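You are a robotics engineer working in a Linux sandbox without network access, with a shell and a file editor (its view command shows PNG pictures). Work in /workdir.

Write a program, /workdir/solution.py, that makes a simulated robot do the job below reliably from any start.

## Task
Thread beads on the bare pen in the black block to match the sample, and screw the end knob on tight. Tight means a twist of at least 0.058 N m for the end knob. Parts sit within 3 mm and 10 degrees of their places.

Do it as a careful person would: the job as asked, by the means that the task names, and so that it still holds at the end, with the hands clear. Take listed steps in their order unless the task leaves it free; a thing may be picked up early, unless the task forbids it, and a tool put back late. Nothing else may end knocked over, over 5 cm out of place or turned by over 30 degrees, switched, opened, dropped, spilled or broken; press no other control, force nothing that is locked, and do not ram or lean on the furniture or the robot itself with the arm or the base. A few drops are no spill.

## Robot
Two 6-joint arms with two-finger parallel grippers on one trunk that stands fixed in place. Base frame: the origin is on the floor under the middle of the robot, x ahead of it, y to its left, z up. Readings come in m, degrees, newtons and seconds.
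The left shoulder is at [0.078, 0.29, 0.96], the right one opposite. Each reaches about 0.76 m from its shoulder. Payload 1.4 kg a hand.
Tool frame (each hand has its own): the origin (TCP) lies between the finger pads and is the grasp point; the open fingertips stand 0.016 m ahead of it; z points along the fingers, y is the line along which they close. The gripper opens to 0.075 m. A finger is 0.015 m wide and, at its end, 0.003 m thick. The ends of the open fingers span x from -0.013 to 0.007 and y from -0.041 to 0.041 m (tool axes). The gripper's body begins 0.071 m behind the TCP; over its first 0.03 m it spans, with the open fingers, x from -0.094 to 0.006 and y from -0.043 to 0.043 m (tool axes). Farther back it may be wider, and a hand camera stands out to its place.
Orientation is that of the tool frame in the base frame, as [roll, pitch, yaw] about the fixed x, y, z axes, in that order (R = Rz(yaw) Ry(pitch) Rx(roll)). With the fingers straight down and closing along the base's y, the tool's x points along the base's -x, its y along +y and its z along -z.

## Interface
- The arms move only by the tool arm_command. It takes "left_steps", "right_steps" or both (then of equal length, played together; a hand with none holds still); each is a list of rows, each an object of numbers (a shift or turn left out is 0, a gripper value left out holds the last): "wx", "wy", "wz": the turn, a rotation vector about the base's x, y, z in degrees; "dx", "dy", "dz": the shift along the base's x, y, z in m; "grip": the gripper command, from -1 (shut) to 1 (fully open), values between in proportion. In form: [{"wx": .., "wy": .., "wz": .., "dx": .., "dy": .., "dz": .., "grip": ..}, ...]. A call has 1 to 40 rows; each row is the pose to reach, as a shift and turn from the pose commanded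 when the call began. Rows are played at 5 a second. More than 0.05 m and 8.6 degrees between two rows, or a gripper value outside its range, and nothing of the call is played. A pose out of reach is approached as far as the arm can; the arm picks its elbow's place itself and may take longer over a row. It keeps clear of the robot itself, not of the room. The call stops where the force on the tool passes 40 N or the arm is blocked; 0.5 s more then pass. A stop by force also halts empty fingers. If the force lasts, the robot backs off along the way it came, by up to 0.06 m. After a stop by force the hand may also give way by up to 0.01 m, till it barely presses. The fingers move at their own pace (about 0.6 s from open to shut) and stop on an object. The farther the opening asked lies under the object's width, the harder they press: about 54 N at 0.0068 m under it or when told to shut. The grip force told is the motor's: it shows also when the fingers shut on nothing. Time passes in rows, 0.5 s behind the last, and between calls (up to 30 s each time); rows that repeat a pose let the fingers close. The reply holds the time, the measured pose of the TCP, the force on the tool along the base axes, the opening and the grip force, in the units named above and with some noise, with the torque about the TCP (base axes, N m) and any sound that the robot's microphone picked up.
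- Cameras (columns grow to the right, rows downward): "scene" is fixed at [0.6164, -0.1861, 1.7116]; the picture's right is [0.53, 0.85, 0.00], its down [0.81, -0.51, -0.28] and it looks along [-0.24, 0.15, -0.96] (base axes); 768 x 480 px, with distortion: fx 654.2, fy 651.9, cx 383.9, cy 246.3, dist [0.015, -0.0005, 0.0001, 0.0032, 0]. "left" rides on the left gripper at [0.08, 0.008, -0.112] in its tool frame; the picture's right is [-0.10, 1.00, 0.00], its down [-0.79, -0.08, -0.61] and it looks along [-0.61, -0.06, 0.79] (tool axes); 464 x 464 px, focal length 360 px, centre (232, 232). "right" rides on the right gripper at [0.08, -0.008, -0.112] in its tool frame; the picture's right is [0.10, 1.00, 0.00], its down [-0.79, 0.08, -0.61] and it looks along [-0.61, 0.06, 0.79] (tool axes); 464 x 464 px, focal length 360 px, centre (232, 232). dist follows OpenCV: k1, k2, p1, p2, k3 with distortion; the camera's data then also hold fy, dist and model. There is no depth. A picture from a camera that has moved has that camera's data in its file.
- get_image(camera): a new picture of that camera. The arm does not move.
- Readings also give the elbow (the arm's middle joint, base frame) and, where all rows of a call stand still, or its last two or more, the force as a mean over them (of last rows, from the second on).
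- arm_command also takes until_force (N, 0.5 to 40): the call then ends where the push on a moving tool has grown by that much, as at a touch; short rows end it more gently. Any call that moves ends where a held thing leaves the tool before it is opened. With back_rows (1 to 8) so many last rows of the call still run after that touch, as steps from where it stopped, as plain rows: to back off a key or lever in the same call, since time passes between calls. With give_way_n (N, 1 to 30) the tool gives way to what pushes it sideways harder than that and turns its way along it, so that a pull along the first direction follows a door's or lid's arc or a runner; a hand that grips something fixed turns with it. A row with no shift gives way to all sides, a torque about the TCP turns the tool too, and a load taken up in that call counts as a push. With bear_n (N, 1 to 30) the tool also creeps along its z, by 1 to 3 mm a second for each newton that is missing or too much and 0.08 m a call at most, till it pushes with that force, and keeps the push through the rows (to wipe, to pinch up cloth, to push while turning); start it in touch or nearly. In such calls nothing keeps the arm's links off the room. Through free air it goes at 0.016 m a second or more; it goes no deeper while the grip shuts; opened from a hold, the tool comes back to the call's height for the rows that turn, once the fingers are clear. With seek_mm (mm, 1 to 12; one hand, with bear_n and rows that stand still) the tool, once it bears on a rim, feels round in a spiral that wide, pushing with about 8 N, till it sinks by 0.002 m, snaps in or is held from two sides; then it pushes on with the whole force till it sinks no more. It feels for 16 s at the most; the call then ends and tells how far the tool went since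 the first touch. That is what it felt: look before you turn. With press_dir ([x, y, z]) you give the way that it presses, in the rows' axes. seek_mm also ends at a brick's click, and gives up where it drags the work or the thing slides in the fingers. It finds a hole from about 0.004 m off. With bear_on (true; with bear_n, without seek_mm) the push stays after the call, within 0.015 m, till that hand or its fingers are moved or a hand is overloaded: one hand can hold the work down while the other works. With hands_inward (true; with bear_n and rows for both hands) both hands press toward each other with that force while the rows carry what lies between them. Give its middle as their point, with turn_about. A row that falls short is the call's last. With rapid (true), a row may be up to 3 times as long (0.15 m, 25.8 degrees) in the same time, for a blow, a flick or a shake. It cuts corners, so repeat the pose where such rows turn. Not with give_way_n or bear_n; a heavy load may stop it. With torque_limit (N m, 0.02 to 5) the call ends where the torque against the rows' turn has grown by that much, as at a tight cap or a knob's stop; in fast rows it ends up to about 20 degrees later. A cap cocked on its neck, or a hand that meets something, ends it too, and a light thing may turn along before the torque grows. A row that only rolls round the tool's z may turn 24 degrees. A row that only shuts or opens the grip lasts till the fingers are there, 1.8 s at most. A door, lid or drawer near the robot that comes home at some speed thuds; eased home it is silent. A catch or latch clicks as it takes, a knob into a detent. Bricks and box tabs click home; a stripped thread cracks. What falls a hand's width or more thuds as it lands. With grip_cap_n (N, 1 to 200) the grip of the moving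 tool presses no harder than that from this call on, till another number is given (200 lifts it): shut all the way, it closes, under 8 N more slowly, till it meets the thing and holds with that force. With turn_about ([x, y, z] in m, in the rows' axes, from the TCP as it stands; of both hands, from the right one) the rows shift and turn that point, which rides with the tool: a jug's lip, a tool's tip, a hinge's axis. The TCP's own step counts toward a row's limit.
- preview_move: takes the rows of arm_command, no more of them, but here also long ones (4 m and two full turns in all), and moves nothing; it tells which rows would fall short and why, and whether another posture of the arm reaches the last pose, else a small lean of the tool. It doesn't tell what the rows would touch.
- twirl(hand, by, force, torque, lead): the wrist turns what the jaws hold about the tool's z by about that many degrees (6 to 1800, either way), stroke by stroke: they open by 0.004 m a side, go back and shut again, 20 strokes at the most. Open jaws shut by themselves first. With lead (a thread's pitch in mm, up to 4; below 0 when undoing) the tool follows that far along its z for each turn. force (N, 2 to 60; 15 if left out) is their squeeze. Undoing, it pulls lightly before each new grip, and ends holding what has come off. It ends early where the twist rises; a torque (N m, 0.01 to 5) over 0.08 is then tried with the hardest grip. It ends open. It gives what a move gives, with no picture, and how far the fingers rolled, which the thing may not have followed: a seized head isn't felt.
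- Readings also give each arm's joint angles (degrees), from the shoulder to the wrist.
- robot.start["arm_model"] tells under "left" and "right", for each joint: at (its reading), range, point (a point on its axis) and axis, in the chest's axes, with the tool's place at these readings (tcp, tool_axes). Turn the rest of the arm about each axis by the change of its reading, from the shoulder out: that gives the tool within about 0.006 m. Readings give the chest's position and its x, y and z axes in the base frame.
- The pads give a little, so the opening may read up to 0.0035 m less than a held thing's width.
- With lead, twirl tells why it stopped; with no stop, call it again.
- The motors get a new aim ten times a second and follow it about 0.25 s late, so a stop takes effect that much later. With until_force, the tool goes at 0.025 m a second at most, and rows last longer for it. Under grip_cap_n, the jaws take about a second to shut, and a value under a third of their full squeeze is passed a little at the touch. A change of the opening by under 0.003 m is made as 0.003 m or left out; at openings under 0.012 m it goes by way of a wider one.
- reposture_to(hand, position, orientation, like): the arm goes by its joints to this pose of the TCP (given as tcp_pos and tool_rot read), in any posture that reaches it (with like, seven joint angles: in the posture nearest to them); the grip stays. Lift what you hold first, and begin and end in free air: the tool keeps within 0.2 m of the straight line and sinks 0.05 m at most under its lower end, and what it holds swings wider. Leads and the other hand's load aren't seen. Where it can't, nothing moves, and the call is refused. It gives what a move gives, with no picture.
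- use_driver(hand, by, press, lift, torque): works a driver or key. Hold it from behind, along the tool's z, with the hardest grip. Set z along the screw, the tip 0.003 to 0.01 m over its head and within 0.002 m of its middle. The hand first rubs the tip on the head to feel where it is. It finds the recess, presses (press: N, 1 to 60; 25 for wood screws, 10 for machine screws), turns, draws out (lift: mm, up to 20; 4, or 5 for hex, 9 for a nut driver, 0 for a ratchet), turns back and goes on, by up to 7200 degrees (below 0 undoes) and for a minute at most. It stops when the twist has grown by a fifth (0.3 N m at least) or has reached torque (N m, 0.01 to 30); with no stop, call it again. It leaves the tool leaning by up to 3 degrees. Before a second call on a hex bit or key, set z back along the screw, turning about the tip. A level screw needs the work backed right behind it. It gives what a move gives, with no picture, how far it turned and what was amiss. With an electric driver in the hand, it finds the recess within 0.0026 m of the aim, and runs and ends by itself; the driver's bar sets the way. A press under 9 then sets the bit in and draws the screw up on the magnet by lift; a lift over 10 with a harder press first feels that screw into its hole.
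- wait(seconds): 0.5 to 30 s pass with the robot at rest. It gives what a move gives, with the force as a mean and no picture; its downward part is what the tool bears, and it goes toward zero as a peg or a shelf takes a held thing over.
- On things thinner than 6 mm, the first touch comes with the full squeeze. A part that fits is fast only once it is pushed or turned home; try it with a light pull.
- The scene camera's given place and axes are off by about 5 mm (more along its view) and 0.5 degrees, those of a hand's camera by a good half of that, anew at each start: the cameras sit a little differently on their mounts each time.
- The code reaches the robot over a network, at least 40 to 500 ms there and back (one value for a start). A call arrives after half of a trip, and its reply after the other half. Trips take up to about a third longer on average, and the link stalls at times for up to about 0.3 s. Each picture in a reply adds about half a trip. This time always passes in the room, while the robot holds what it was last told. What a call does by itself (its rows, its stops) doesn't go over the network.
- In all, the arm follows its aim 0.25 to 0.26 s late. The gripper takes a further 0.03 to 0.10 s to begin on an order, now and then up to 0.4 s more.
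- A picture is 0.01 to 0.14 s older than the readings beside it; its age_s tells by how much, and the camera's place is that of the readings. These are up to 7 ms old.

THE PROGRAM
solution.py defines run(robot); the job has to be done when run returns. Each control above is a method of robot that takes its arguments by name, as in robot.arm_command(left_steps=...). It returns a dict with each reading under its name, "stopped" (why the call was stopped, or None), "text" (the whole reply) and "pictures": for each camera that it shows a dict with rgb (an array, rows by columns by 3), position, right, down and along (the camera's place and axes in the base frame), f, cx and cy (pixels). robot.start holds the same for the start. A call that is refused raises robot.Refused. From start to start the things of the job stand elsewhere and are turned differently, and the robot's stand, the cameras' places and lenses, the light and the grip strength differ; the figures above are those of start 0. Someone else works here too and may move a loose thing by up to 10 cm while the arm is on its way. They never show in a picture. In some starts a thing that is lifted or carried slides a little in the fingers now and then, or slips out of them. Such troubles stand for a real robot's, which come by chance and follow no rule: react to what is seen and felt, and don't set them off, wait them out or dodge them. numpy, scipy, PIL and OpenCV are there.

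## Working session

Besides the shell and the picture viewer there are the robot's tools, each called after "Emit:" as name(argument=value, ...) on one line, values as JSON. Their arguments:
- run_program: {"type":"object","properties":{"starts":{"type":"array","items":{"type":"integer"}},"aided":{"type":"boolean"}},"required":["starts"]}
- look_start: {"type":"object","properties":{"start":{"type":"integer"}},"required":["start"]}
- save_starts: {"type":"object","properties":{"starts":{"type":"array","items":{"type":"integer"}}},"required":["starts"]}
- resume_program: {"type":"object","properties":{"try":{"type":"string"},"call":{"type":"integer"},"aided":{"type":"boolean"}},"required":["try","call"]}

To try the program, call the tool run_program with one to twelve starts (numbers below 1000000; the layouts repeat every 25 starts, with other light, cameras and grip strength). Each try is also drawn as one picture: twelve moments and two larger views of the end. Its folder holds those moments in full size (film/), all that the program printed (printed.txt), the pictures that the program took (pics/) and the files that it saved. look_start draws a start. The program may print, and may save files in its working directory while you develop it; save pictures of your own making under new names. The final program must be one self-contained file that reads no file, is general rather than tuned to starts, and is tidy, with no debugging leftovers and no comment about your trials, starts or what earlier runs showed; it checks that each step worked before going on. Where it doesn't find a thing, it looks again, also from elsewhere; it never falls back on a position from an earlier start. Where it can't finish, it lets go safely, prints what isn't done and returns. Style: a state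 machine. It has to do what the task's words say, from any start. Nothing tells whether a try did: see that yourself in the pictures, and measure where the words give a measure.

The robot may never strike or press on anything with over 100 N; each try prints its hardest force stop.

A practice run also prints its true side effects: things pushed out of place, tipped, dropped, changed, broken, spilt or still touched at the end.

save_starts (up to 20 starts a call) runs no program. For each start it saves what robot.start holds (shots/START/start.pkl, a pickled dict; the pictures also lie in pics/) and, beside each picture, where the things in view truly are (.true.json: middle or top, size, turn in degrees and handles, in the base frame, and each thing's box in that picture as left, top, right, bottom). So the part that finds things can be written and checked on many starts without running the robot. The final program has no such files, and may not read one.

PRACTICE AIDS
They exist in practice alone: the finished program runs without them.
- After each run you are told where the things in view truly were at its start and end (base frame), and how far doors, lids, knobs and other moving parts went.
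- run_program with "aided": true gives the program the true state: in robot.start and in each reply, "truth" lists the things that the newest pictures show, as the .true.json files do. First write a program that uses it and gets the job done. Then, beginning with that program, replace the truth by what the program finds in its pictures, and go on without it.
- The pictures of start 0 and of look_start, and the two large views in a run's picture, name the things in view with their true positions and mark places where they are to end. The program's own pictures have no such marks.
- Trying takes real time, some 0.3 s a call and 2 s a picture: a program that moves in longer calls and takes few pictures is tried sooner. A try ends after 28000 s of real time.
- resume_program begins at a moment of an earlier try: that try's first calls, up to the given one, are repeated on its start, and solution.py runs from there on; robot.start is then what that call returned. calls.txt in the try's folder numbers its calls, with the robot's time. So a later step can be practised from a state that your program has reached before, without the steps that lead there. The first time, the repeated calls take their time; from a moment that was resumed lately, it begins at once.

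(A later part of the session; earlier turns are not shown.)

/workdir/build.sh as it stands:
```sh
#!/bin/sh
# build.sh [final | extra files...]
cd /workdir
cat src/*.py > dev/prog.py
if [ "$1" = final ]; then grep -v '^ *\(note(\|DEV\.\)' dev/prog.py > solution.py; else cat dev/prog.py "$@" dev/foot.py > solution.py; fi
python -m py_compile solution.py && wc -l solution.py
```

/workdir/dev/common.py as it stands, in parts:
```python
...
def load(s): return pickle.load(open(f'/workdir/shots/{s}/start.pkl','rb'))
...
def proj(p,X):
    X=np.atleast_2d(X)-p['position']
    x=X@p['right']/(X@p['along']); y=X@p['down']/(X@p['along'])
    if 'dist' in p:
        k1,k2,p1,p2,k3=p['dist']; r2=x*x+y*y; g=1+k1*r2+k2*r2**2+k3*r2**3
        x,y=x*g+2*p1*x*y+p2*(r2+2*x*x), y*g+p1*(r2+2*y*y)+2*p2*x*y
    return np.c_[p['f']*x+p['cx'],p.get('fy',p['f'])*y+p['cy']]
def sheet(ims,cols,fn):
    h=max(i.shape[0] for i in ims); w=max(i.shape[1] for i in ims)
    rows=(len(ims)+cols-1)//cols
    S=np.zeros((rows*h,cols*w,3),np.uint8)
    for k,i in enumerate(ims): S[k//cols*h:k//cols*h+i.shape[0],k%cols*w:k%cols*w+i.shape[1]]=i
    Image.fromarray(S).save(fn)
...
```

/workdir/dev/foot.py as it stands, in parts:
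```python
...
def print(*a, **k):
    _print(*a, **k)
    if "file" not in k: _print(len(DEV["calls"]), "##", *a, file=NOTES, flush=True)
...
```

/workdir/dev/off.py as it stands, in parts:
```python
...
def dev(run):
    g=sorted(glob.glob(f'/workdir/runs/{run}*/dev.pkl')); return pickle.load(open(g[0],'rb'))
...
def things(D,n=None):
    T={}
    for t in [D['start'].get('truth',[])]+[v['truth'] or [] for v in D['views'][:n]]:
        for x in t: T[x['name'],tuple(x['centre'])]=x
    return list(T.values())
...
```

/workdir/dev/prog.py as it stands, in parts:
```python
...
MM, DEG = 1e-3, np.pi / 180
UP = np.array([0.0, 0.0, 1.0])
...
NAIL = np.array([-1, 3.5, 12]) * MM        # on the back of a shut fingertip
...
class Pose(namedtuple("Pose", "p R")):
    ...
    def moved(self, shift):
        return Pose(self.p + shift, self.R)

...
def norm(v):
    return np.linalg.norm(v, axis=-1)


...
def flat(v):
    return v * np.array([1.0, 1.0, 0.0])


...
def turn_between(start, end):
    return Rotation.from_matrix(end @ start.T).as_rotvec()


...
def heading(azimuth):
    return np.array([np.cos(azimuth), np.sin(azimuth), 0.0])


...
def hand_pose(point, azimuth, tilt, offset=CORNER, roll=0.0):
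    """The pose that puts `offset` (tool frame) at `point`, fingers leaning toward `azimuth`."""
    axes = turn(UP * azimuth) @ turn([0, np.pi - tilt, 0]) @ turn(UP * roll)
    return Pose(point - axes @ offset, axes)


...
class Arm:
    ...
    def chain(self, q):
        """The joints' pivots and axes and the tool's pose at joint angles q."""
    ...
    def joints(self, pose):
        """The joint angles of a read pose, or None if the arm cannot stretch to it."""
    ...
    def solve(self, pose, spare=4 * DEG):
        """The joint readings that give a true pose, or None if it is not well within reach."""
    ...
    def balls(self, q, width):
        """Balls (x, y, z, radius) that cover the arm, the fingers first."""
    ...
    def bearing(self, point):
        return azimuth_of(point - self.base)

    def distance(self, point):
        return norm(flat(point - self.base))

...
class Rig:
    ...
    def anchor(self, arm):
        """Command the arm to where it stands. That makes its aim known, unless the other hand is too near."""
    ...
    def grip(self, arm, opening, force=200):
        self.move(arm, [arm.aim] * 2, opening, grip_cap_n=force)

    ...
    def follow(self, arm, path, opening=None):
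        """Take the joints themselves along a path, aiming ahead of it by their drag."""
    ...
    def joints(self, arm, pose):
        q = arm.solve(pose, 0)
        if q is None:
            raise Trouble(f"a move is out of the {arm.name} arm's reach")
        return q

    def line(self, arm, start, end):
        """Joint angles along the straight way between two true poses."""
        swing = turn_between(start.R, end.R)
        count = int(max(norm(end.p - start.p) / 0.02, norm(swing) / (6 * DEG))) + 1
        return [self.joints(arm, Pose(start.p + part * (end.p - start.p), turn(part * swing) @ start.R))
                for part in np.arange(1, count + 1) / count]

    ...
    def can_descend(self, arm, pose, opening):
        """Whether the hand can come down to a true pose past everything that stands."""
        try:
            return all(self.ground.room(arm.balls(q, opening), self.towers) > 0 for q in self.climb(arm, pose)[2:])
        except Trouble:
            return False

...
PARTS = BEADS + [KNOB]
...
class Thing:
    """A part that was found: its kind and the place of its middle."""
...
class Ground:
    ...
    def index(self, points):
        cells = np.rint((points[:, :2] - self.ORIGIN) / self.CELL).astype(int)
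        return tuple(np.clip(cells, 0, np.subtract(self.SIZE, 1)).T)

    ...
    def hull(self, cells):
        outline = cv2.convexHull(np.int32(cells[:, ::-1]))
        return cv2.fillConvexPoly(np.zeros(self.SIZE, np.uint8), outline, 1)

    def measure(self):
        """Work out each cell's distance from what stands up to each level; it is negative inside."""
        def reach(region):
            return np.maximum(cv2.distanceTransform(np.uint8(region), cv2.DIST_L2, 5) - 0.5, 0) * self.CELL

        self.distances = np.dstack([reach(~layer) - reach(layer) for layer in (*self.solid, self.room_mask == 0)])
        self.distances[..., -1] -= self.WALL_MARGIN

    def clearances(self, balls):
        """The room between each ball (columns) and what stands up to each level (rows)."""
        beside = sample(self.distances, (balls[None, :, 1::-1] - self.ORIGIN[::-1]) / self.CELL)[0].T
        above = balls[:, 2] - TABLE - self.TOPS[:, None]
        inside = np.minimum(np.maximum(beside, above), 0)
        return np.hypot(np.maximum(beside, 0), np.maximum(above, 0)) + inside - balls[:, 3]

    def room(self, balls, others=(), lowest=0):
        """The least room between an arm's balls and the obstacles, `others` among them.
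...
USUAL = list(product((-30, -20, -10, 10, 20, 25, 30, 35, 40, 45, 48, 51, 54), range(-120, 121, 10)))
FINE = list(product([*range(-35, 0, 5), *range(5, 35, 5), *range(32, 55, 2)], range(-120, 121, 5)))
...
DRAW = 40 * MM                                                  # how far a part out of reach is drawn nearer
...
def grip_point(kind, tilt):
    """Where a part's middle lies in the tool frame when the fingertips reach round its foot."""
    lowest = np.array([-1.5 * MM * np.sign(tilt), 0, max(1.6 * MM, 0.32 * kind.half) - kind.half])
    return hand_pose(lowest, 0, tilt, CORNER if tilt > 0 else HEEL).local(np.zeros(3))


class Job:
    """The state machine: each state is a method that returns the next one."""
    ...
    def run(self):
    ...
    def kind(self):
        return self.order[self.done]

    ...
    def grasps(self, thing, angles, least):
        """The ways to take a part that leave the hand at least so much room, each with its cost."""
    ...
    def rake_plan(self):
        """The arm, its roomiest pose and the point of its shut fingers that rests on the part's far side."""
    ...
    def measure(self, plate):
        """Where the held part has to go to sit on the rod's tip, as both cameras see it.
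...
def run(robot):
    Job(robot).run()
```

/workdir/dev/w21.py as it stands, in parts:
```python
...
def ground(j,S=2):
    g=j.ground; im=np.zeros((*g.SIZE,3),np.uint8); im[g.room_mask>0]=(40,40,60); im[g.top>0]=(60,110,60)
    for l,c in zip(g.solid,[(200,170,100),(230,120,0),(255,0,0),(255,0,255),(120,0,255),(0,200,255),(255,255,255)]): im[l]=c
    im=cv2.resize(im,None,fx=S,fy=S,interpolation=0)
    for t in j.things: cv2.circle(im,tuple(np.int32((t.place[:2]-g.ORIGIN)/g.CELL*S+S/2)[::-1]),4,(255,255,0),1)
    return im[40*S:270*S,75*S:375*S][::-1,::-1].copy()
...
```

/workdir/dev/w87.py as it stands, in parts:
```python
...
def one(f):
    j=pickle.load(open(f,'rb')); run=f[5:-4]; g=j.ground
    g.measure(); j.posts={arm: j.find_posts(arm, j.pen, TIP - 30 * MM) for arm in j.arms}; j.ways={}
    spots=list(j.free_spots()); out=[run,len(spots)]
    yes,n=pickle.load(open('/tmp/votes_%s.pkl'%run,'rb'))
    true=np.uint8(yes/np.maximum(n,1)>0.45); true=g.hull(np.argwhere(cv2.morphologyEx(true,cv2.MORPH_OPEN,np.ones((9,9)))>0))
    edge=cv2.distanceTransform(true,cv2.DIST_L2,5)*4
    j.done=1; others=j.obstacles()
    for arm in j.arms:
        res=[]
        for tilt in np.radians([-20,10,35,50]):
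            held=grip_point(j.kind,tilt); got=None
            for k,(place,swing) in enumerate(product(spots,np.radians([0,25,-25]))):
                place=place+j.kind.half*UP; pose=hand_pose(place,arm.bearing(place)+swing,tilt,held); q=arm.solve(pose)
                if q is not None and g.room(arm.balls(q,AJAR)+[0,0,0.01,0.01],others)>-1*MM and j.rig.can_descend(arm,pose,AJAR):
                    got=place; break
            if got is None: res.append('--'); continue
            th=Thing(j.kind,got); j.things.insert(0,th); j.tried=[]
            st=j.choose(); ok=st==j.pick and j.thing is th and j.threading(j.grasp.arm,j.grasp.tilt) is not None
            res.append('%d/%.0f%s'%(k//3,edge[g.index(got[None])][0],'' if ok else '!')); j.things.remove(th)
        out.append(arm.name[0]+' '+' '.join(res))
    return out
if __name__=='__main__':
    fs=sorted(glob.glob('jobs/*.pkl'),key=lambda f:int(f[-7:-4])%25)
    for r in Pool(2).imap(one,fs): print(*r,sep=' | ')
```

```bash
cd /workdir; cat src/b_arm.py; ls runs/065_start2024/film
```

```text
# ---------------------------------------------------------------- arms

# Balls (x, y, z, radius) that cover the hand, in the tool frame. A finger's y counts from its pad,
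# and the camera's balls are given in its own frame.
FINGER_BALLS = np.array([[3, 1.5, 14, 2], [-5, 1.5, 14, 2], [1, 3, 4, 3.5], [-9, 3, 4, 3.5],
                         [0, 5, -8, 5], [-15, 5, -8, 5], [-2, 8, -24, 8], [-23, 8, -24, 8],
                         [-7, 14, -50, 14], [-38, 14, -50, 14], [1, 15, -36, 4], [1, 21, -48, 4]]) * MM
BODY_BALLS = np.array([*product((-9, -32, -56, -79), (-28, 0, 28), [-86], [18]), (-44, 0, -130, 35),
                       (-44, 0, -175, 35), (20, 0, -135, 10), (50, 0, -127, 10)]) * MM
CAMERA_BALLS = np.array([*product((-10.5, 10.5), (-10.5, 10.5), (-22, -3), [3]), (0, 0, -12, 13)]) * MM
FINGER_END = np.array([*product((-6, 5.5), (0, 2), [16.5]), *product((-21, 2.5), (0, 8.5), [-4])]) * MM
FINGERS = 2 * len(FINGER_BALLS)
HAND = FINGERS + len(BODY_BALLS) + len(CAMERA_BALLS)
GAZE = np.array([-0.375, 0, 0.927])        # the middle of a hand camera's free view, tool frame


class Arm:
    """One arm: its kinematics, its calibration and its latest readings."""

    JOINTS = [0, 1, 3, 4, 5, 6]
    SQUARE = np.array([0, 0, 90, 90, 90, 0]) * DEG       # upper arm up, forearm level, hand down
    STRAIGHT = 15 * DEG                                  # the elbow of the stretched arm
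    DRAG = np.array([0.3, 0.63, 0.6, 0.42, 0.35, 0.42]) * DEG       # a joint trails its aim by this
    PLAY = -np.array([0.17, 0.03, 0.01, 0.02, 0.07, 0.04]) * DEG    # and a link its motor by this
    STIFFNESS = np.array([80, 80, 80, 40, 25, 25])                  # of the motors, N m per radian
    # Calibration: joint offsets, sag per N m, base shift, base tilt, camera turn.
    EXPECTED = np.r_[np.zeros(6), np.array([0, 0.06, 0, 0.4, 1, 1]) * DEG, np.zeros(8)]
    SPREAD = np.r_[np.array([1, 1, 1, 3, 3, 3, 0.001, 0.06, 0.04, 0.15, 0.4, 0.5]) * DEG,
                   np.array([15, 8, 8]) * MM, np.array([0.5, 1, 0.3, 0.3, 0.3]) * DEG]

    def __init__(self, name, start):
        model, chest = start["arm_model"][name], np.array(start["chest position"])
        self.name = name
        self.inward = -1 if name == "left" else 1
        self.rest = np.radians(model["at"])[self.JOINTS]
        self.limits = np.radians(model["range"])[self.JOINTS]
        self.pivots = np.array(model["point"])[self.JOINTS] + chest
        self.axes = unit(np.array(model["axis"])[self.JOINTS])
        self.tool = Pose(model["tcp"] + chest, turn(turn_between(np.eye(3), np.transpose(model["tool_axes"]))))
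        pivots, _, tool = self.chain(self.SQUARE)
        wrist = np.r_[pivots[5, :2], pivots[4, 2]]
        self.base = pivots[0]
        self.links = np.diff(np.vstack([pivots[:4], wrist])[:, [2, 0]], axis=0) @ [1, 1j]
        self.wrist = tool.local(wrist)
        self.errors = self.EXPECTED.copy()
        self.q, self.sense = self.rest, np.zeros(6)
        self.update(start)
        self.aim, self.landed = self.q, False
        self.adrift = True                                 # whether the aim is only roughly known
        self.table_colour = None
        self.given_mount = self.read.inverse().times(given_camera(start["pictures"][name]))
        self.tips = self.given_mount.local(CORNER)         # the fingertips, in the camera's frame

    def update(self, reply, aims=()):
        """Take new readings; the aims on the way there tell on which side each joint's play lies."""
        axes = Rotation.from_euler("xyz", reply[self.name + "_tool_rot"], degrees=True).as_matrix()
        self.read = Pose(np.array(reply[self.name + "_tcp_pos"]), axes)
        self.width = reply[self.name + "_gripper_width"]
        q = self.joints(self.read)
        if q is None or q[2] < self.STRAIGHT + 5 * DEG:
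            q = np.radians(reply[self.name + "_joint angles"])[self.JOINTS]
        for aim, slack in [(aim, 2 * self.DRAG) for aim in aims] + [(q, 0)]:
            dragged = np.clip(self.q, aim - slack, aim + slack)
            self.q, self.sense = dragged, np.clip(self.sense + (dragged - self.q) / (0.17 * DEG), -1, 1)

    def chain(self, q):
        """The joints' pivots and axes and the tool's pose at joint angles q."""
        frame, pivots, axes = Pose(np.zeros(3), np.eye(3)), [], []
        for pivot, axis, angle in zip(self.pivots, self.axes, q - self.rest):
            pivots.append(frame.at(pivot))
            axes.append(frame.R @ axis)
            step = turn(axis * angle)
            frame = frame.times(Pose(pivot - step @ pivot, step))
        return np.array(pivots), np.array(axes), frame.times(self.tool)

    def joints(self, pose):
        """The joint angles of a read pose, or None if the arm cannot stretch to it."""
        wrist = pose.at(self.wrist) - self.base
        yaw = azimuth_of(wrist)
        axes = turn(-UP * yaw) @ pose.R * [-1, 1, -1]
        pitch, swing, roll = Rotation.from_matrix(axes).as_euler("YXZ")
        shoulder, upper, fore, drop = self.links        # in the arm's plane: up + i * outward
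        reach = wrist[2] + 1j * norm(wrist[:2]) - shoulder - drop * np.exp(1j * pitch)
        bend = (abs(reach) ** 2 - abs(upper) ** 2 - abs(fore) ** 2) / (2 * abs(upper) * abs(fore))
        if abs(bend) > 1:
            return None
        elbow = np.arccos(bend) - np.angle(fore / upper)
        lift = np.angle(reach / (upper + fore * np.exp(1j * elbow)))
        angles = [self.inward * yaw, lift, elbow, pitch - lift - elbow, -self.inward * swing, -self.inward * roll]
        return self.SQUARE + wrap(np.array(angles))

    def gravity(self, q):
        """The weight's torque on each joint."""
        pivots, axes, tool = self.chain(q)
        centres = np.array([(pivots[1] + pivots[2]) / 2, (pivots[2] + pivots[3]) / 2,
                            pivots[4], pivots[5], tool.at([-0.04, 0, -0.1])])
        weights = np.triu(np.tile([13.7, 9.8, 4.4, 3.9, 6.9], (6, 1)), -1)
        return np.einsum("jk,jki,ji->j", weights, np.cross(UP, centres - pivots[:, None]), axes)

    def deflection(self, load):
        return self.errors[:6] + self.errors[6:12] * load

    def footing(self):
        tilt = turn(np.r_[self.errors[15:17], 0])
        return Pose(self.base - tilt @ self.base + self.errors[12:15], tilt)

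    def mount(self):
        """The camera's true pose in the tool frame."""
        axes = turn(self.errors[17:20]) @ self.given_mount.R
        return Pose(CORNER - axes @ self.tips, axes)

    def true_pose(self, q, sense=0, read=None):
        """Where the tool truly is at joint readings q; a read pose adds its finer digits."""
        pose = self.footing().times(self.chain(q + self.deflection(self.gravity(q)) + self.PLAY * sense)[2])
        return pose if read is None else pose.times(self.chain(q)[2].inverse().times(read))

    @property
    def pose(self):
        return self.true_pose(self.q, self.sense, self.read)

    def twists(self, view):
        """How each calibration error shifts (rows 0-2) and turns (rows 3-5) a view's camera."""
        pivots, axes, _ = self.chain(view.q)
        eye = view.camera.p
        joints = np.c_[np.cross(axes, eye - pivots), axes].T
        tilt = np.r_[-skew(eye - self.base), np.eye(3)][:, :2]
        mount = np.r_[-skew(eye - view.tool.at(CORNER)), np.eye(3)] @ view.tool.R
        return np.c_[joints, joints * self.gravity(view.q), np.eye(6, 3), tilt, mount]

    def solve(self, pose, spare=4 * DEG):
        """The joint readings that give a true pose, or None if it is not well within reach."""
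        q = self.joints(self.footing().inverse().times(pose))
        if q is None:
            return None
        q = q - self.deflection(self.gravity(q))
        inside = np.all((q > self.limits[:, 0] + spare) & (q < self.limits[:, 1] - spare))
        return q if inside and q[2] > self.STRAIGHT + 5 * DEG + spare else None

    def change(self, shift):
        """The change of the joints that shifts the tool a little."""
        start, q = self.chain(self.q)[2], self.q
        for _ in range(3):
            pivots, axes, tool = self.chain(q)
            miss = np.r_[start.p + shift - tool.p, turn_between(tool.R, start.R)]
            q = q + damped(np.c_[np.cross(axes, tool.p - pivots), axes].T, miss, 2e-4)
        return q - self.q

    def push(self, force):
        """How far the aim has to lead the joints for the tool to push with a force."""
        pivots, axes, tool = self.chain(self.q)
        return np.cross(axes, tool.p - pivots) @ force / self.STIFFNESS

    def run_up(self, q):
        """A change that moves every joint but the last, and lifts the fingertips straight up."""
        pivots, axes, tool = self.chain(q)
        levers, wrist = np.cross(axes, tool.at(CORNER) - pivots).T, np.array([-3, 3.7, 0]) * DEG
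        return np.r_[damped(levers[:, :3], 22 * MM * UP - levers[:, 3:] @ wrist, 5e-4), wrist]

    def fall(self, offset):
        """How a point of the tool moves per radian of the shoulder."""
        return (self.true_pose(self.q + 0.01 * np.eye(6)[1]).at(offset) - self.true_pose(self.q).at(offset)) / 0.01

    def crossing(self, offset, height):
        """Where a point of the tool passes a height if only the shoulder turns."""
        point, fall = self.pose.at(offset), self.fall(offset)
        return point + fall * (height - point[2]) / fall[2]

    def balls(self, q, width):
        """Balls (x, y, z, radius) that cover the arm, the fingers first."""
        pivots, axes, tool = self.chain(q + self.deflection(self.gravity(q)))
        finger = FINGER_BALLS + [0, width / 2, 0, 0]
        camera = np.c_[self.given_mount.at(CAMERA_BALLS[:, :3]), CAMERA_BALLS[:, 3]]
        hand = np.vstack([finger, finger * [1, -1, 1, 1], BODY_BALLS, camera])
        centres = np.vstack([tool.at(hand[:, :3]), tool.at(self.wrist) - 0.07 * axes[4],
                             np.linspace(pivots[3], pivots[2], 7), np.linspace(pivots[2], pivots[1], 6)[1:]])
        return np.c_[self.footing().at(centres), np.r_[hand[:, 3], np.full(len(centres) - len(hand), 0.04)]]

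    def bearing(self, point):
        return azimuth_of(point - self.base)

    def distance(self, point):
        return norm(flat(point - self.base))

    def home(self, bearing=-5 * DEG):
        """A high pose near the shoulder; bearings count toward the other arm."""
        azimuth = bearing * self.inward
        return hand_pose(flat(self.base) + 0.22 * heading(azimuth) + (CRUISE + 0.06) * UP, azimuth, 15 * DEG)

    def perch(self, bearing):
        """A pose so high that the other arm can work under it."""
        azimuth = bearing * self.inward
        return hand_pose(flat(self.base) + 0.38 * heading(azimuth) + (TABLE + 0.56) * UP, azimuth, 70 * DEG)

    def facing(self, target, azimuth, tilt, distance):
        """A pose whose camera sees a target from a distance, just past the fingertips."""
        return hand_pose(target, azimuth, tilt, offset=self.given_mount.p + distance * GAZE)


def given_camera(picture):
    return Pose(np.array(picture["position"]), np.c_[picture["right"], picture["down"], picture["along"]])


00_0s.png
01_43s.png
02_73s.png
03_119s.png
04_187s.png
05_274s.png
06_348s.png
07_487s.png
08_680s.png
09_888s.png
10_994s.png
11_1157s.png
```

```bash
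cd /workdir/dev; python - <<'EOF'
from common import *
import glob
ims=[np.array(Image.open(f).convert('RGB')) for f in ['../runs/065_start2024/film/11_1157s.png']]
print(ims[0].shape)
p=load(24)['pictures']['scene']; im=p['rgb'].copy()
for X in ([0.169,-0.277,0.748],[0.162,-0.45,0.865],[0.162,0,0.865],[0.162,0.45,0.865],[0.162,-0.277,0.865],[0.162,-0.277,0.74]):
    u,v=proj(p,np.array(X))[0]; cv2.circle(im,(int(u),int(v)),3,(255,0,0),1)
sheet([ims[0],im],2,'a.png')
EOF
```

```text
(400, 640, 3)
```

View /workdir/dev/a.png

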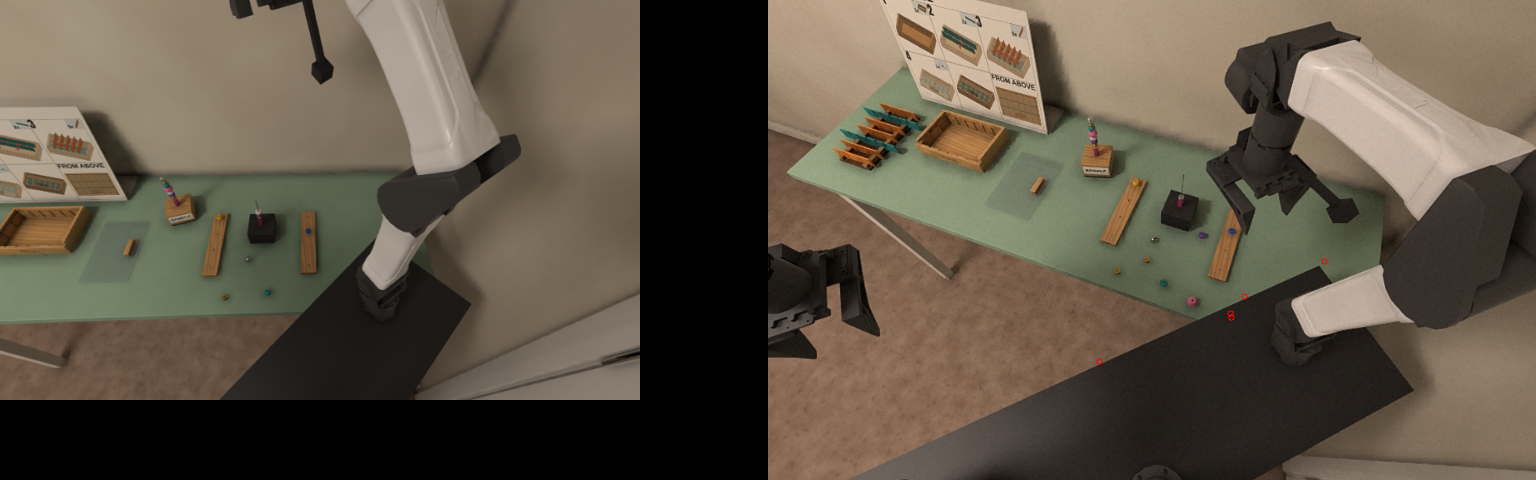

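```bash
cd /workdir/dev; cat > w88.py <<'EOF'
from off import *
from multiprocessing import Pool
def one(run):
    D=dev(run); out=[]; last={}
    for i,(fn,k,r) in enumerate([(0,0,D['start'])]+D['calls']):
        T=r.get('truth') or []
        for t in T:
            n=t['name']
            if 'gold' in n or n=='pin board': continue
            c=np.array(t['centre'])
            if n in last and last[n][2]<0.77 and c[2]<0.77 and norm(c-last[n])>0.015 and norm(c-last[n])<0.12:
                near=min([(norm(flat(np.array(u['centre'])-c)),u['name']) for u in T if u is not t and u['name']!='pin board'] or [(9,'')])
                out.append((run,n.split()[0],last[n]*1e3,c*1e3,round(norm(c-last[n])*1e3),t.get('tilt'),round(near[0]*1e3),near[1][:9]))
            last[n]=c
    return out
if __name__=='__main__':
    runs=[f.split('/')[-2] for f in sorted(glob.glob('/workdir/runs/0[3-6]*/dev.pkl')) if int(f.split('/')[-2][:3])>=33]
    R=sum(Pool(2).map(one,runs),[]); print(len(R))
    np.set_printoptions(precision=0)
    for r in R: print(*r)
EOF
python w88.py | cut -c1-110 | head -50; python - <<'EOF'
from off import *
j=pickle.load(open('jobs/048_start324.pkl','rb')); print(j.arms[1].limits/DEG, j.arms[1].base, j.ground.trunk)
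EOF
```

```text
47
033_start108 white [ 262. -255.  745.] [ 314. -246.  745.] 53 0 26 gold spac
033_start111 pink [677.  57. 748.] [646.  16. 748.] 51 0 80 gold spac
033_start111 pink [646.  16. 748.] [633.   0. 748.] 21 0 73 pen block
033_start111 short [456. 865. 760.] [516. 865. 760.] 60 0 0 divider r
033_start111 short [516. 865. 760.] [546. 865. 760.] 30 0 30 divider r
033_start111 short [546. 865. 760.] [456. 865. 760.] 90 0 30 long divi
033_start111 short [456. 865. 760.] [516. 865. 760.] 60 0 0 divider r
033_start111 short [516. 865. 760.] [546. 865. 760.] 30 0 30 divider r
033_start115 teal [ 386. -329.  747.] [ 334. -294.  747.] 63 0 78 blue face
034_start111 purple [ 360. -141.  747.] [ 403. -197.  747.] 71 0 102 teal roun
034_start111 purple [ 403. -197.  747.] [ 416. -214.  747.] 21 0 83 teal roun
034_start115 pink [ 371. -240.  748.] [ 419. -209.  748.] 57 0 76 gold spac
034_start122 teal [ 613. -201.  747.] [ 602. -253.  747.] 53 0 198 blue face
034_start122 teal [ 600. -258.  747.] [ 592. -296.  747.] 39 0 223 blue face
035_start126 white [380. -61. 745.] [361.  28. 745.] 91 0 86 teal roun
035_start148 white [431. -87. 745.] [ 408. -144.  745.] 61 0 192 blue face
039_start110 pink [469. -22. 748.] [390. -10. 748.] 80 0 53 end knob
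039_start128 purple [538. 203. 747.] [549. 256. 747.] 54 0 78 yellow ro
039_start130 teal [518.  -3. 747.] [461. -28. 747.] 62 0 42 blue face
039_start131 pink [ 411. -137.  748.] [ 360. -137.  748.] 51 0 52 teal roun
039_start138 white [430. -34. 745.] [455.  43. 745.] 81 0 68 teal roun
039_start160 white [482.  40. 745.] [524.  65. 745.] 49 0 66 bare pen
043_start133 white [ 262. -255.  745.] [ 197. -237.  745.] 67 0 107 end knob
043_start143 purple [313. 275. 747.] [310. 211. 747.] 64 0 70 pink melo
043_start143 purple [310. 211. 747.] [308. 180. 747.] 31 0 80 pink melo
043_start145 purple [281.  49. 747.] [291. 100. 747.] 52 0 109 gold spac
045_start240 white [ 307. -207.  745.] [ 338. -287.  745.] 86 0 57 pink melo
046_start202 pen [460. -34. 764.] [485. -23. 765.] 27 2 4 bare pen
048_start319 white [314.   0. 745.] [268. -19. 745.] 50 0 120 teal roun
048_start322 teal [ 613. -201.  747.] [ 670. -119.  747.] 100 0 215 blue face
048_start335 white [482.  40. 745.] [432.  52. 745.] 51 0 83 pink melo
048_start335 white [432.  52. 745.] [405.  60. 745.] 28 0 104 pink melo
050_start404 purple [293. 108. 747.] [334.  73. 747.] 54 0 47 pink melo
050_start420 end [534.  85. 748.] [460. 132. 747.] 88 90 71 bare pen
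050_start420 end [460. 132. 747.] [444. 136. 747.] 16 90 76 gold spac
051_start428 white [439. -36. 745.] [478. -80. 745.] 59 0 117 end knob
051_start428 white [478. -80. 745.] [496. -99. 745.] 26 0 97 gold spac
051_start436 purple [ 360. -141.  747.] [ 430. -192.  747.] 87 0 84 teal roun
052_start435 white [482.  40. 745.] [454.  97. 745.] 64 0 120 pink melo
052_start517 teal [522. -98. 747.] [ 540. -151.  747.] 56 180 63 end knob
057_start615 pink [ 371. -240.  748.] [ 397. -189.  748.] 57 0 102 gold spac
057_start619 end [356. 290. 748.] [349. 339. 748.] 49 0 124 sliding l
061_start603 purple [538. 203. 747.] [522. 258. 747.] 57 0 52 yellow ro
061_start603 purple [522. 258. 747.] [516. 279. 747.] 22 0 56 yellow ro
061_start722 pink [448.  83. 748.] [509.  82. 749.] 61 0 58 yellow ro
061_start722 pink [509.  82. 749.] [547.  82. 748.] 38 0 70 yellow ro
064_start908 purple [ 361. -303.  747.] [ 353. -274.  747.] 30 0 24 gold spac
[[-148.  173.]
 [ -88.  118.]
 [   2.  175.]
 [ -88.   88.]
 [   2.  178.]
 [-118.  118.]] [ 0.06 -0.3   0.92] [[0.16 0.45 0.86]
 [0.06 0.15 2.  ]]
```

```bash
cd /workdir; cat runs/050_start420/printed.txt | cut -c1-150 | head -30; grep -n "knob" runs/050_start420/notes.txt | cut -c1-150 | head -20; cd dev; python - <<'EOF'
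from off import *
D=dev('050_start420'); last=None
for i,(fn,k,r) in enumerate(D['calls']):
    for t in r.get('truth') or []:
        if t['name']=='end knob' and (t['centre'],t.get('tilt'))!=last:
            last=(t['centre'],t.get('tilt')); print(i+1,fn,last,r.get('left_tcp_pos'),r.get('left_gripper_width'),k.get('grip_cap_n'))
EOF
```

```text
sample: gold, purple, white, pink, teal, gold, knob
the gold is on the rod
the purple is on the rod
the white is on the rod
the pink is on the rod
the teal is on the rod
the gold is on the rod
pick: the fingers do not hold the knob
pick: the fingers do not hold the knob
pick: the fingers do not hold the knob
pick: the fingers do not get to the part
pick: the fingers do not hold the knob
pick: the knob is no longer where it was
pick: the fingers do not hold the knob
not done: threading the knob, tightening the knob, the check against the sample
calls 518 views 161 real 721 cpu 50 rss 302 (-1, -1) (-1, -1)
2:64 ## sample: gold, purple, white, pink, teal, gold, knob
242:281   sight 88 knob [543.7  86.1 747.5] 0.30 0.53 [-1.9  8.7]
247:286   sight 89 knob [545.5  85.5 748.5] 0.34 0.61 [0.8 3.9]
250:289 ## pick: the fingers do not hold the knob
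252:320   sight 100 knob [446.5 140.2 747.5] 0.39 0.22 [-8.2  1.2]
257:325   sight 101 knob [446.5 143.4 749. ] 0.44 0.95 [ 3.2 -2.2]
259:327 ## pick: the fingers do not hold the knob
261:357   sight 112 knob [450.2 142.5 747.5] 0.58 0.93 [3.6 3.6]
266:362   sight 113 knob [440.7 142.  749.5] 0.56 0.09 [ 0.5 -5.2]
268:364 ## pick: the fingers do not hold the knob
270:393   sight 124 knob [447.8 146.  747.5] 0.47 0.32 [1.7 4. ]
274:397   sight 125 knob [446.8 145.5 747.5] 0.55 0.48 [ 1.2 -1. ]
284:433   sight 136 knob [448.5 146.4 747.5] 0.53 0.57 [5.4 4.5]
289:438   sight 137 knob [444.4 143.2 748.8] 0.52 0.41 [-3.8 -2.8]
292:441 ## pick: the fingers do not hold the knob
294:472   sight 148 knob [449.7 143.7 747.5] 0.27 1.31 [7.2 5.3]
295:472 ## pick: the knob is no longer where it was
297:504   sight 159 knob [446.7 151.8 747.5] 0.45 0.34 [6.8 2.3]
302:509   sight 160 knob [443.3 149.2 749.5] 0.52 0.60 [ 1.5 -1.7]
305:512 ## pick: the fingers do not hold the knob
1 reposture_to ([0.534, 0.085, 0.748], 0) [0.2711, 0.4518, 1.0003] 0.0749 None
289 arm_command ([0.46, 0.132, 0.747], 90) [0.5393, 0.0842, 0.7591] 0.0 200
290 reposture_to ([0.444, 0.136, 0.747], 90) [0.5388, 0.0839, 0.7594] 0.0 None
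327 arm_command ([0.442, 0.135, 0.747], 91) [0.4411, 0.1405, 0.7579] 0.0161 200
329 arm_command ([0.442, 0.135, 0.747], 90) [0.4407, 0.1397, 0.7582] 0.0341 200
364 arm_command ([0.442, 0.136, 0.748], 96) [0.4386, 0.1385, 0.7557] 0.0153 200
366 arm_command ([0.442, 0.137, 0.747], 90) [0.4383, 0.1381, 0.7555] 0.0343 200
441 arm_command ([0.441, 0.14, 0.747], 98) [0.4222, 0.3596, 1.3115] 0.0744 200
444 reposture_to ([0.442, 0.141, 0.748], 98) [0.4222, 0.3595, 1.3115] 0.0744 None
445 arm_command ([0.442, 0.142, 0.747], 90) [0.4222, 0.3595, 1.3115] 0.0744 200
512 arm_command ([0.442, 0.142, 0.747], 91) [0.4401, 0.1438, 0.7574] 0.0153 200
514 arm_command ([0.442, 0.142, 0.747], 90) [0.4401, 0.1435, 0.7576] 0.0273 200
```

```bash
cd /workdir/dev; cat > w89.py <<'EOF'
from off import *
from multiprocessing import Pool
prog.note=lambda *a: None
rng=np.random.default_rng(0)
def status(j,th):
    for tag,angles,least in (('u',ORDER,3*MM),('f',FINE,0),('t',FINE,-6*MM)):
        for cost,g in j.grasps(th,angles,least):
            pose=hand_pose(th.place,g.azimuth,g.tilt,grip_point(th.kind,g.tilt))
            if j.rig.can_descend(g.arm,pose,g.opening): return tag
    j.thing=th
    try: j.rake_plan(); return 'r'
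    except Trouble: return 'X'
ORDER=sorted(USUAL,key=lambda a:abs(a[0]-35)+abs(a[1])/3)
def one(f):
    j=pickle.load(open(f,'rb')); run=f[5:-4]; g=j.ground; g.measure(); out=[]
    rng=np.random.default_rng(int(run[-3:]))
    yes,n=pickle.load(open('/tmp/votes_%s.pkl'%run,'rb'))
    true=np.uint8(yes/np.maximum(n,1)>0.45); true=g.hull(np.argwhere(cv2.morphologyEx(true,cv2.MORPH_OPEN,np.ones((9,9)))>0))
    edge=cv2.distanceTransform(true,cv2.DIST_L2,5)*4*MM
    for k,th in enumerate(list(j.things)):
        if th.kind.name in('blue','yellow'): continue
        for _ in range(int(sys.argv[1])):
            p=flat(th.place)+rng.uniform(.05,.1)*heading(rng.uniform(0,7))+th.kind.levels[0]*UP
            if edge[g.index(p[None])][0]<0.012: continue
            if g.clearances(np.r_[p,th.kind.radius][None])[0,0]<4*MM: continue
            if min(norm(p-o.place) for o in j.things if o is not th)<0.025: continue
            new=Thing(th.kind,p); j.things[k]=new
            out.append((run,th.kind.name,p,status(j,new),j.pen)); j.things[k]=th
    return out
if __name__=='__main__':
    fs=sorted(glob.glob('jobs/*.pkl'),key=lambda f:int(f[-7:-4])%25)
    R=sum(Pool(2).map(one,fs,1),[]); pickle.dump(R,open('/tmp/mc.pkl','wb'))
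    print(Counter(r[3] for r in R)); np.set_printoptions(precision=0)
    for r in R:
        if r[3] in 'X': print(int(r[0][-3:])%25,r[1],r[2][:2]*1e3,r[3],'pen',(r[2]-r[4])[:2]*1e3)
EOF
time timeout 570 python w89.py 10
```

```text
Counter({'u': 1133, 'X': 17, 'f': 13, 'r': 8, 't': 1})
7 gold [724.  -2.] X pen [210.  36.]
7 gold [724. -74.] X pen [210. -35.]
10 gold [720.  -5.] X pen [159.  -6.]
10 gold [747.  12.] X pen [185.  11.]
12 gold [ 176. -439.] X pen [-252. -155.]
12 gold [ 182. -329.] X pen [-246.  -45.]
14 white [663.  47.] X pen [214.  35.]
15 gold [ 175. -355.] X pen [-257.  -77.]
15 gold [ 149. -342.] X pen [-283.  -64.]
15 gold [ 152. -436.] X pen [-280. -158.]
15 gold [ 138. -451.] X pen [-294. -174.]
21 gold [ 184. -184.] X pen [-218. -142.]
23 knob [762. -54.] X pen [ 204. -164.]
23 knob [768. -24.] X pen [ 210. -134.]
23 knob [754.   5.] X pen [ 196. -106.]
23 knob [733.   7.] X pen [ 174. -104.]
23 knob [728.  21.] X pen [169. -90.]
real	0m45.961s
user	1m28.981s
sys	0m0.258s
```

```bash
cd /workdir/dev; cat > w90.py <<'EOF'
from off import *
prog.note=lambda *a: None
R=[r for r in pickle.load(open('/tmp/mc.pkl','rb')) if r[3]=='X' and r[2][0]>0.4]
for run,name,p,_,pen in R:
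    j=pickle.load(open('jobs/%s.pkl'%run,'rb')); g=j.ground; g.measure(); kind=[k for k in PARTS if k.name==name][0]
    th=Thing(kind,p); others=j.rig.towers; line=[run[-3:],name,np.round(p[:2]*1e3),'wall %.0f'%(1e3*g.clearances(np.r_[p,0][None])[-1,0])]
    for arm in j.arms:
        b=arm.bearing(p); edge=p+kind.half*UP+4*MM*heading(b); res=[]
        for tilt,swing,side in product(np.radians(range(30,73,2)),np.radians(range(-60,61,5)),(1,-1)):
            off=NAIL*[1,-side,1]; pose=hand_pose(edge,b+swing,tilt,off,side*90*DEG)
            for spare in (8,4,2):
                ends=[arm.solve(pose.moved(-w*heading(b)),spare*DEG) for w in (0,DRAW)]
                if all(q is not None for q in ends):
                    res.append((round(1e3*min(g.room(arm.balls(q,0),others) for q in ends),1),spare,round(tilt/DEG),round(swing/DEG),side,round(ends[0][2]/DEG),pose)); break
        res.sort(key=lambda r:-r[0])
        line.append('%s d%.0f n%d %s desc %s'%(arm.name[0],arm.distance(p)*1e3,len(res),res[0][:6] if res else '',[int(j.rig.can_descend(arm,r[6],0)) for r in res[:4]]))
    print(*line)
EOF
python w90.py
```

```text
232 gold [724.  -2.] wall 6 l d729 n220 (np.float64(-3.9), 8, 56, 25, -1, 38) desc [0, 0, 0, 0] r d727 n148 (np.float64(-3.9), 8, 70, -10, 1, 47) desc [0, 0, 0, 0]
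232 gold [724. -74.] wall 6 l d762 n2 (np.float64(-40.0), 2, 72, 15, -1, 23) desc [0, 0] r d702 n300 (np.float64(-4.1), 8, 62, -20, 1, 59) desc [0, 0, 0, 0]
335 gold [720.  -5.] wall 61 l d727 n176 (np.float64(-9.5), 4, 54, 10, -1, 28) desc [1, 1, 1, 1] r d723 n230 (np.float64(2.6), 4, 60, 40, -1, 26) desc [1, 1, 1, 1]
335 gold [747.  12.] wall 35 l d745 n58 (np.float64(-17.8), 4, 64, 20, -1, 27) desc [1, 0, 1, 1] r d754 n29 (np.float64(-4.2), 4, 66, -15, 1, 24) desc [1, 1, 1, 1]
239 white [663.  47.] wall 3 l d654 n579 (np.float64(-7.5), 8, 58, 25, -1, 81) desc [0, 0, 0, 0] r d696 n344 (np.float64(-6.9), 8, 68, -25, 1, 65) desc [0, 0, 0, 0]
323 knob [762. -54.] wall 16 l d786 n0  desc [] r d744 n44 (np.float64(6.3), 8, 70, -20, 1, 32) desc [1, 1, 1, 1]
323 knob [768. -24.] wall 10 l d779 n0  desc [] r d760 n0  desc []
323 knob [754.   5.] wall 24 l d754 n70 (np.float64(-22.1), 4, 68, 0, 1, 27) desc [0, 0, 0, 0] r d758 n0  desc []
323 knob [733.   7.] wall 45 l d734 n207 (np.float64(-7.1), 8, 64, 5, 1, 40) desc [1, 1, 1, 1] r d739 n76 (np.float64(7.7), 2, 60, -15, 1, 23) desc [1, 1, 1, 1]
323 knob [728.  21.] wall 50 l d724 n268 (np.float64(-3.6), 8, 60, 10, 1, 37) desc [1, 1, 1, 1] r d741 n68 (np.float64(4.3), 4, 62, -15, 1, 26) desc [1, 1, 1, 1]
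```

```bash
cd /workdir/dev; grep -l preview_move *.py | head; f=$(grep -l preview_move *.py | tail -1); cat $f | head -50; grep -h -i "itself\|own body\|trunk" ../runs/*/printed.txt | cut -c1-260 | sort | uniq -c | sort -rn | head -5
```

```text
(no output)
```

```bash
cd /workdir; cat > dev/x_probe.py <<'EOF'


def probe(self):
    rig = self.rig; robot = rig.robot
    for arm in self.arms: rig.anchor(arm)
    arm = self.arms[1]
    def ask(pose):
        q = arm.joints(pose)
        start = arm.chain(arm.aim)[2]
        v = np.r_[pose.p - start.p, turn_between(start.R, pose.R) / DEG]
        row = dict(zip(("dx", "dy", "dz", "wx", "wy", "wz"), v.tolist())); row["grip"] = -1
        r = robot._r.preview_move(right_steps=[row])
        return q, r["text"]
    off = NAIL * [1, -1, 1]
    rig.follow(arm, rig.line(arm, arm.pose, hand_pose(np.array([0.30, -0.2, 0.97]), 0.3, 10 * DEG)), 0)
    for roll in (30, 60, 90):
        rig.follow(arm, rig.line(arm, arm.pose, hand_pose(np.array([0.26, -0.277, 0.93]), 0, -roll / 3 * DEG, off, roll * DEG)), 0)
    rig.follow(arm, rig.line(arm, arm.pose, hand_pose(np.array([0.26, -0.277, 0.85]), 0, -50 * DEG, off, 90 * DEG)), 0)
    rig.follow(arm, rig.line(arm, arm.pose, hand_pose(np.array([0.24, -0.277, 0.79]), 0, -50 * DEG, off, 90 * DEG)), 0)
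    rig.anchor(arm)
    shown = set()
    for tilt in (-45, -55):
        for z in (0.755, 0.775, 0.795, 0.815, 0.835, 0.855):
            line = []
            for x in np.arange(0.19, 0.10, -0.01):
                pose = hand_pose(np.array([x, -0.277, z]), 0, tilt * DEG, off, 90 * DEG)
                q, text = ask(pose)
                key = text[:30]
                if key not in shown: shown.add(key); print("TEXT", text[:400])
                line.append("%d:%s" % (round(x * 1e3), sorted(shown).index(key) if 0 else ("short" if "short" in text.split("\n")[0] else "ok")))
            print(tilt, z, *line, np.round(q / DEG))
    return None
Job.survey = probe
EOF
./build.sh dev/x_probe.py
```

```text
1771 solution.py
```

Emit:
run_program(starts=[24], aided=true)

```text
start 24: the program ran to its end; ended at 192 s after 92 calls; force stops 0; side effects: none; picture: runs/066_start24/film.png
truly, at the start (base frame, m): gold spacer bead middle [0.362, -0.092, 0.744], turned 177.0 degrees; purple round bead middle [0.365, -0.306, 0.747], turned 129.0 degrees; white faceted bead middle [0.41, -0.448, 0.745], turned 149.0 degrees; pink melon bead middle [0.228, -0.21, 0.748], turned 70.0 degrees; teal round bead middle [0.293, -0.173, 0.747], turned 64.0 degrees; gold spacer bead middle [0.361, -0.163, 0.744], turned -169.0 degrees; end knob middle [0.402, -0.198, 0.748], turned 53.0 degrees; pin board middle [0.325, -0.353, 0.747], turned -135.0 degrees; blue faceted bead middle [0.343, -0.371, 0.755], turned -135.0 degrees; bare pen middle [0.439, -0.284, 0.822], turned -135.0 degrees; pen block middle [0.439, -0.284, 0.764], turned -135.0 degrees; pin board middle [0.508, -0.169, 0.747], turned -135.0 degrees; yellow round bead middle [0.564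, -0.224, 0.757], turned -135.0 degrees
truly, at the end (base frame, m): gold spacer bead middle [0.362, -0.092, 0.744], turned 177.0 degrees; purple round bead middle [0.365, -0.306, 0.747], turned 129.0 degrees; white faceted bead middle [0.41, -0.448, 0.745], turned 149.0 degrees; pink melon bead middle [0.228, -0.21, 0.748], turned 70.0 degrees; teal round bead middle [0.293, -0.173, 0.747], turned 64.0 degrees; gold spacer bead middle [0.361, -0.163, 0.744], turned -169.0 degrees; end knob middle [0.402, -0.198, 0.748], turned 53.0 degrees
probe: a move is out of the right arm's reach
probe: a move is out of the right arm's reach
probe: a move is out of the right arm's reach
probe: a move is out of the right arm's reach
probe: a move is out of the right arm's reach
probe: a move is out of the right arm's reach
probe: a move is out of the right arm's reach
probe: a move is out of the right arm's reach
probe: a move is out of the right arm's reach
not done: threading, tightening the knob, the check against the sample
calls 92 views 0 real 43 cpu 1 rss 93 (-1, -1) (-1, -1)
```

```bash
cd /workdir/dev; cat > w91.py <<'EOF'
from off import *
j=pickle.load(open('jobs/048_start324.pkl','rb')); arm=j.arms[1]; arm.errors[:]=0
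for x in (0.14,0.17,0.21):
  for tilt in (-35,-45,-55):
    for z in (0.755,0.81,0.87,0.95):
        pose=hand_pose(np.array([x,-0.277,z]),arm.bearing(np.array([x,-0.277,z])),tilt*DEG,NAIL*[1,-1,1],90*DEG)
        q=arm.joints(pose); print(x,tilt,z,np.round(q/DEG), arm.solve(pose,2*DEG) is not None)
EOF
python w91.py
```

```text
0.14 -35 0.755 [  3.  27. 145.  42.  97.  79.] True
0.14 -35 0.81 [  3.  14. 143.  58.  97.  79.] True
0.14 -35 0.87 [  3.   2. 137.  74.  97.  79.] True
0.14 -35 0.95 [  3.  -6. 125.  95.  97.  79.] False
0.14 -45 0.755 [  5.  38. 136.  51.  98.  82.] True
0.14 -45 0.81 [  5.  25. 136.  63.  98.  82.] True
0.14 -45 0.87 [  5.  13. 133.  78.  98.  82.] True
0.14 -45 0.95 [  5.   3. 123.  98.  98.  82.] False
0.14 -55 0.755 [  6.  48. 127.  59.  99.  84.] True
0.14 -55 0.81 [  6.  36. 129.  69.  99.  84.] True
0.14 -55 0.87 [  6.  24. 128.  82.  99.  84.] True
0.14 -55 0.95 [  6.  12. 121. 101.  99.  84.] False
0.17 -35 0.755 [  1.  30. 138.  46.  96.  81.] True
0.17 -35 0.81 [  1.  18. 136.  60.  96.  81.] True
0.17 -35 0.87 [  1.   8. 131.  75.  96.  81.] True
0.17 -35 0.95 [  1.   0. 119.  95.  96.  81.] False
0.17 -45 0.755 [  2.  40. 129.  55.  97.  83.] True
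0.17 -45 0.81 [  2.  29. 129.  67.  97.  83.] True
0.17 -45 0.87 [  2.  19. 126.  80.  97.  83.] True
0.17 -45 0.95 [  2.   9. 116.  99.  97.  83.] False
0.17 -55 0.755 [  2.  50. 120.  64.  98.  85.] True
0.17 -55 0.81 [  2.  39. 122.  74.  98.  85.] True
0.17 -55 0.87 [  2.  29. 120.  86.  98.  85.] True
0.17 -55 0.95 [  2.  18. 114. 103.  98.  85.] False
0.21 -35 0.755 [ -1.  35. 128.  52.  95.  82.] True
0.21 -35 0.81 [ -1.  25. 126.  64.  95.  82.] True
0.21 -35 0.87 [ -1.  16. 121.  77.  95.  82.] True
0.21 -35 0.95 [ -1.   8. 110.  96.  95.  82.] False
0.21 -45 0.755 [  0.  45. 118.  62.  96.  84.] True
0.21 -45 0.81 [  0.  35. 118.  72.  96.  84.] True
0.21 -45 0.87 [  0.  26. 115.  84.  96.  84.] True
0.21 -45 0.95 [  0.  17. 106. 101.  96.  84.] False
0.21 -55 0.755 [  1.  54. 109.  72.  97.  85.] True
0.21 -55 0.81 [  1.  44. 110.  80.  97.  85.] True
0.21 -55 0.87 [  1.  35. 109.  90.  97.  85.] False
0.21 -55 0.95 [  1.  26. 103. 106.  97.  85.] False
```

```bash
cd /workdir; cat > dev/x_probe.py <<'EOF'


def probe(self):
    rig = self.rig; robot = rig.robot
    for arm in self.arms: rig.anchor(arm)
    arm = self.arms[1]; off = NAIL * [1, -1, 1]
    rig.grip(arm, 0)
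    start = arm.chain(arm.aim)[2]
    def row(pose):
        v = np.r_[pose.p - start.p, turn_between(start.R, pose.R) / DEG]
        return dict(zip(("dx", "dy", "dz", "wx", "wy", "wz"), v.tolist()), grip=-1)
    for tilt in (-40, -55):
        for z in (0.755, 0.785, 0.805, 0.825, 0.845, 0.865):
            poses = [hand_pose(np.array([x, -0.277, z]), 0, tilt * DEG, off, 90 * DEG) for x in np.arange(0.22, 0.105, -0.01)]
            way = [arm.chain(q)[2] for q in np.linspace(arm.aim, arm.joints(poses[0]), 9)[1:-1]]
            r = robot._r.preview_move(right_steps=[row(p) for p in way + poses])
            print(tilt, z, r["text"].replace("\n", " ")[:420])
    return None
Job.survey = probe
EOF
./build.sh dev/x_probe.py
```

```text
1757 solution.py
```

Emit:
run_program(starts=[24])

```text
start 24: the program ran to its end; ended at 7 s after 15 calls; force stops 0; side effects: none; picture: runs/067_start24/film.png
truly, at the start (base frame, m): gold spacer bead middle [0.362, -0.092, 0.744], turned 177.0 degrees; purple round bead middle [0.365, -0.306, 0.747], turned 129.0 degrees; white faceted bead middle [0.41, -0.448, 0.745], turned 149.0 degrees; pink melon bead middle [0.228, -0.21, 0.748], turned 70.0 degrees; teal round bead middle [0.293, -0.173, 0.747], turned 64.0 degrees; gold spacer bead middle [0.361, -0.163, 0.744], turned -169.0 degrees; end knob middle [0.402, -0.198, 0.748], turned 53.0 degrees; pin board middle [0.325, -0.353, 0.747], turned -135.0 degrees; blue faceted bead middle [0.343, -0.371, 0.755], turned -135.0 degrees; bare pen middle [0.439, -0.284, 0.822], turned -135.0 degrees; pen block middle [0.439, -0.284, 0.764], turned -135.0 degrees; pin board middle [0.508, -0.169, 0.747], turned -135.0 degrees; yellow round bead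 middle [0.564, -0.224, 0.757], turned -135.0 degrees
truly, at the end (base frame, m): gold spacer bead middle [0.362, -0.092, 0.744], turned 177.0 degrees; purple round bead middle [0.365, -0.306, 0.747], turned 129.0 degrees; white faceted bead middle [0.41, -0.448, 0.745], turned 149.0 degrees; pink melon bead middle [0.228, -0.21, 0.748], turned 70.0 degrees; teal round bead middle [0.293, -0.173, 0.747], turned 64.0 degrees; gold spacer bead middle [0.361, -0.163, 0.744], turned -169.0 degrees; end knob middle [0.402, -0.198, 0.748], turned 53.0 degrees; pin board middle [0.325, -0.353, 0.747], turned -135.0 degrees; blue faceted bead middle [0.343, -0.371, 0.755], turned -135.0 degrees; bare pen middle [0.439, -0.284, 0.822], turned -135.0 degrees; pen block middle [0.439, -0.284, 0.764], turned -135.0 degrees; pin board middle [0.508, -0.169, 0.747], turned -135.0 degrees; yellow round bead middle [0.564, -0.224, 0.757], turned -135.0 degrees
m and 0.0 degrees; no clear posture reaches the last pose from here)
-40 0.785 right hand would fall short: row 15, 16, 17, 18, 19 (row 15: the arm would meet the robot's body; short by 0.007 m and 0.0 degrees; no clear posture reaches the last pose from here)
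-40 0.805 right hand would fall short: row 14, 15, 16, 17, 18, 19 (row 14: the arm would meet the robot's body; short by 0.006 m and 0.0 degrees; no clear posture reaches the last pose from here)
-40 0.825 right hand would fall short: row 14, 15, 16, 17, 18, 19 (row 14: the arm would meet the robot's body; short by 0.006 m and 0.0 degrees; no clear posture reaches the last pose from here)
-40 0.845 right hand would fall short: row 14, 15, 16, 17, 18, 19 (row 14: the arm would meet the robot's body; short by 0.006 m and 0.0 degrees; no clear posture reaches the last pose from here)
-40 0.865 right hand would fall short: row 15, 16, 17, 18, 19 (row 15: the arm would meet the robot's body; short by 0.011 m and 0.0 degrees; no clear posture reaches the last pose from here; it does with the tool turned by [0.0, 15.0, 0.0] degrees about the base axes)
-55 0.755 right hand would fall short: row 18, 19 (row 18: the arm would meet the robot's body; short by 0.013 m and 0.0 degrees; no clear posture reaches the last pose from here; it does with the tool turned by [0.0, 30.0, 0.0] degrees about the base axes)
-55 0.785 right hand would fall short: row 15, 16, 17, 18, 19 (row 15: the arm would meet the robot's body; short by 0.005 m and 0.0 degrees; no clear posture reaches the last pose from here)
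-55 0.805 right hand would fall short: row 14, 15, 16, 17, 18, 19 (row 14: the arm would meet the robot's body; short by 0.006 m and 0.0 degrees; no clear posture reaches the last pose from here)
-55 0.825 right hand would fall short: row 14, 15, 16, 17, 18, 19 (row 14: the arm would meet the robot's body; short by 0.006 m and 0.0 degrees; no clear posture reaches the last pose from here)
-55 0.845 right hand would fall short: row 14, 15, 16, 17, 18, 19 (row 14: the arm would meet the robot's body; short by 0.006 m and 0.0 degrees; no clear posture reaches the last pose from here)
-55 0.865 right hand would fall short: row 7, 8, 9, 14, 15, 16, 17, 18, 19 (row 7: joint 4 at its end (1 is at the shoulder); short by 0.017 m and 14.0 degrees; no clear posture reaches the last pose from here; it does with the tool turned by [0.0, 15.0, 0.0] degrees about the base axes)
calls 3 views 0 real 3 cpu 0 rss 91 (-1, -1) (-1, -1)
```

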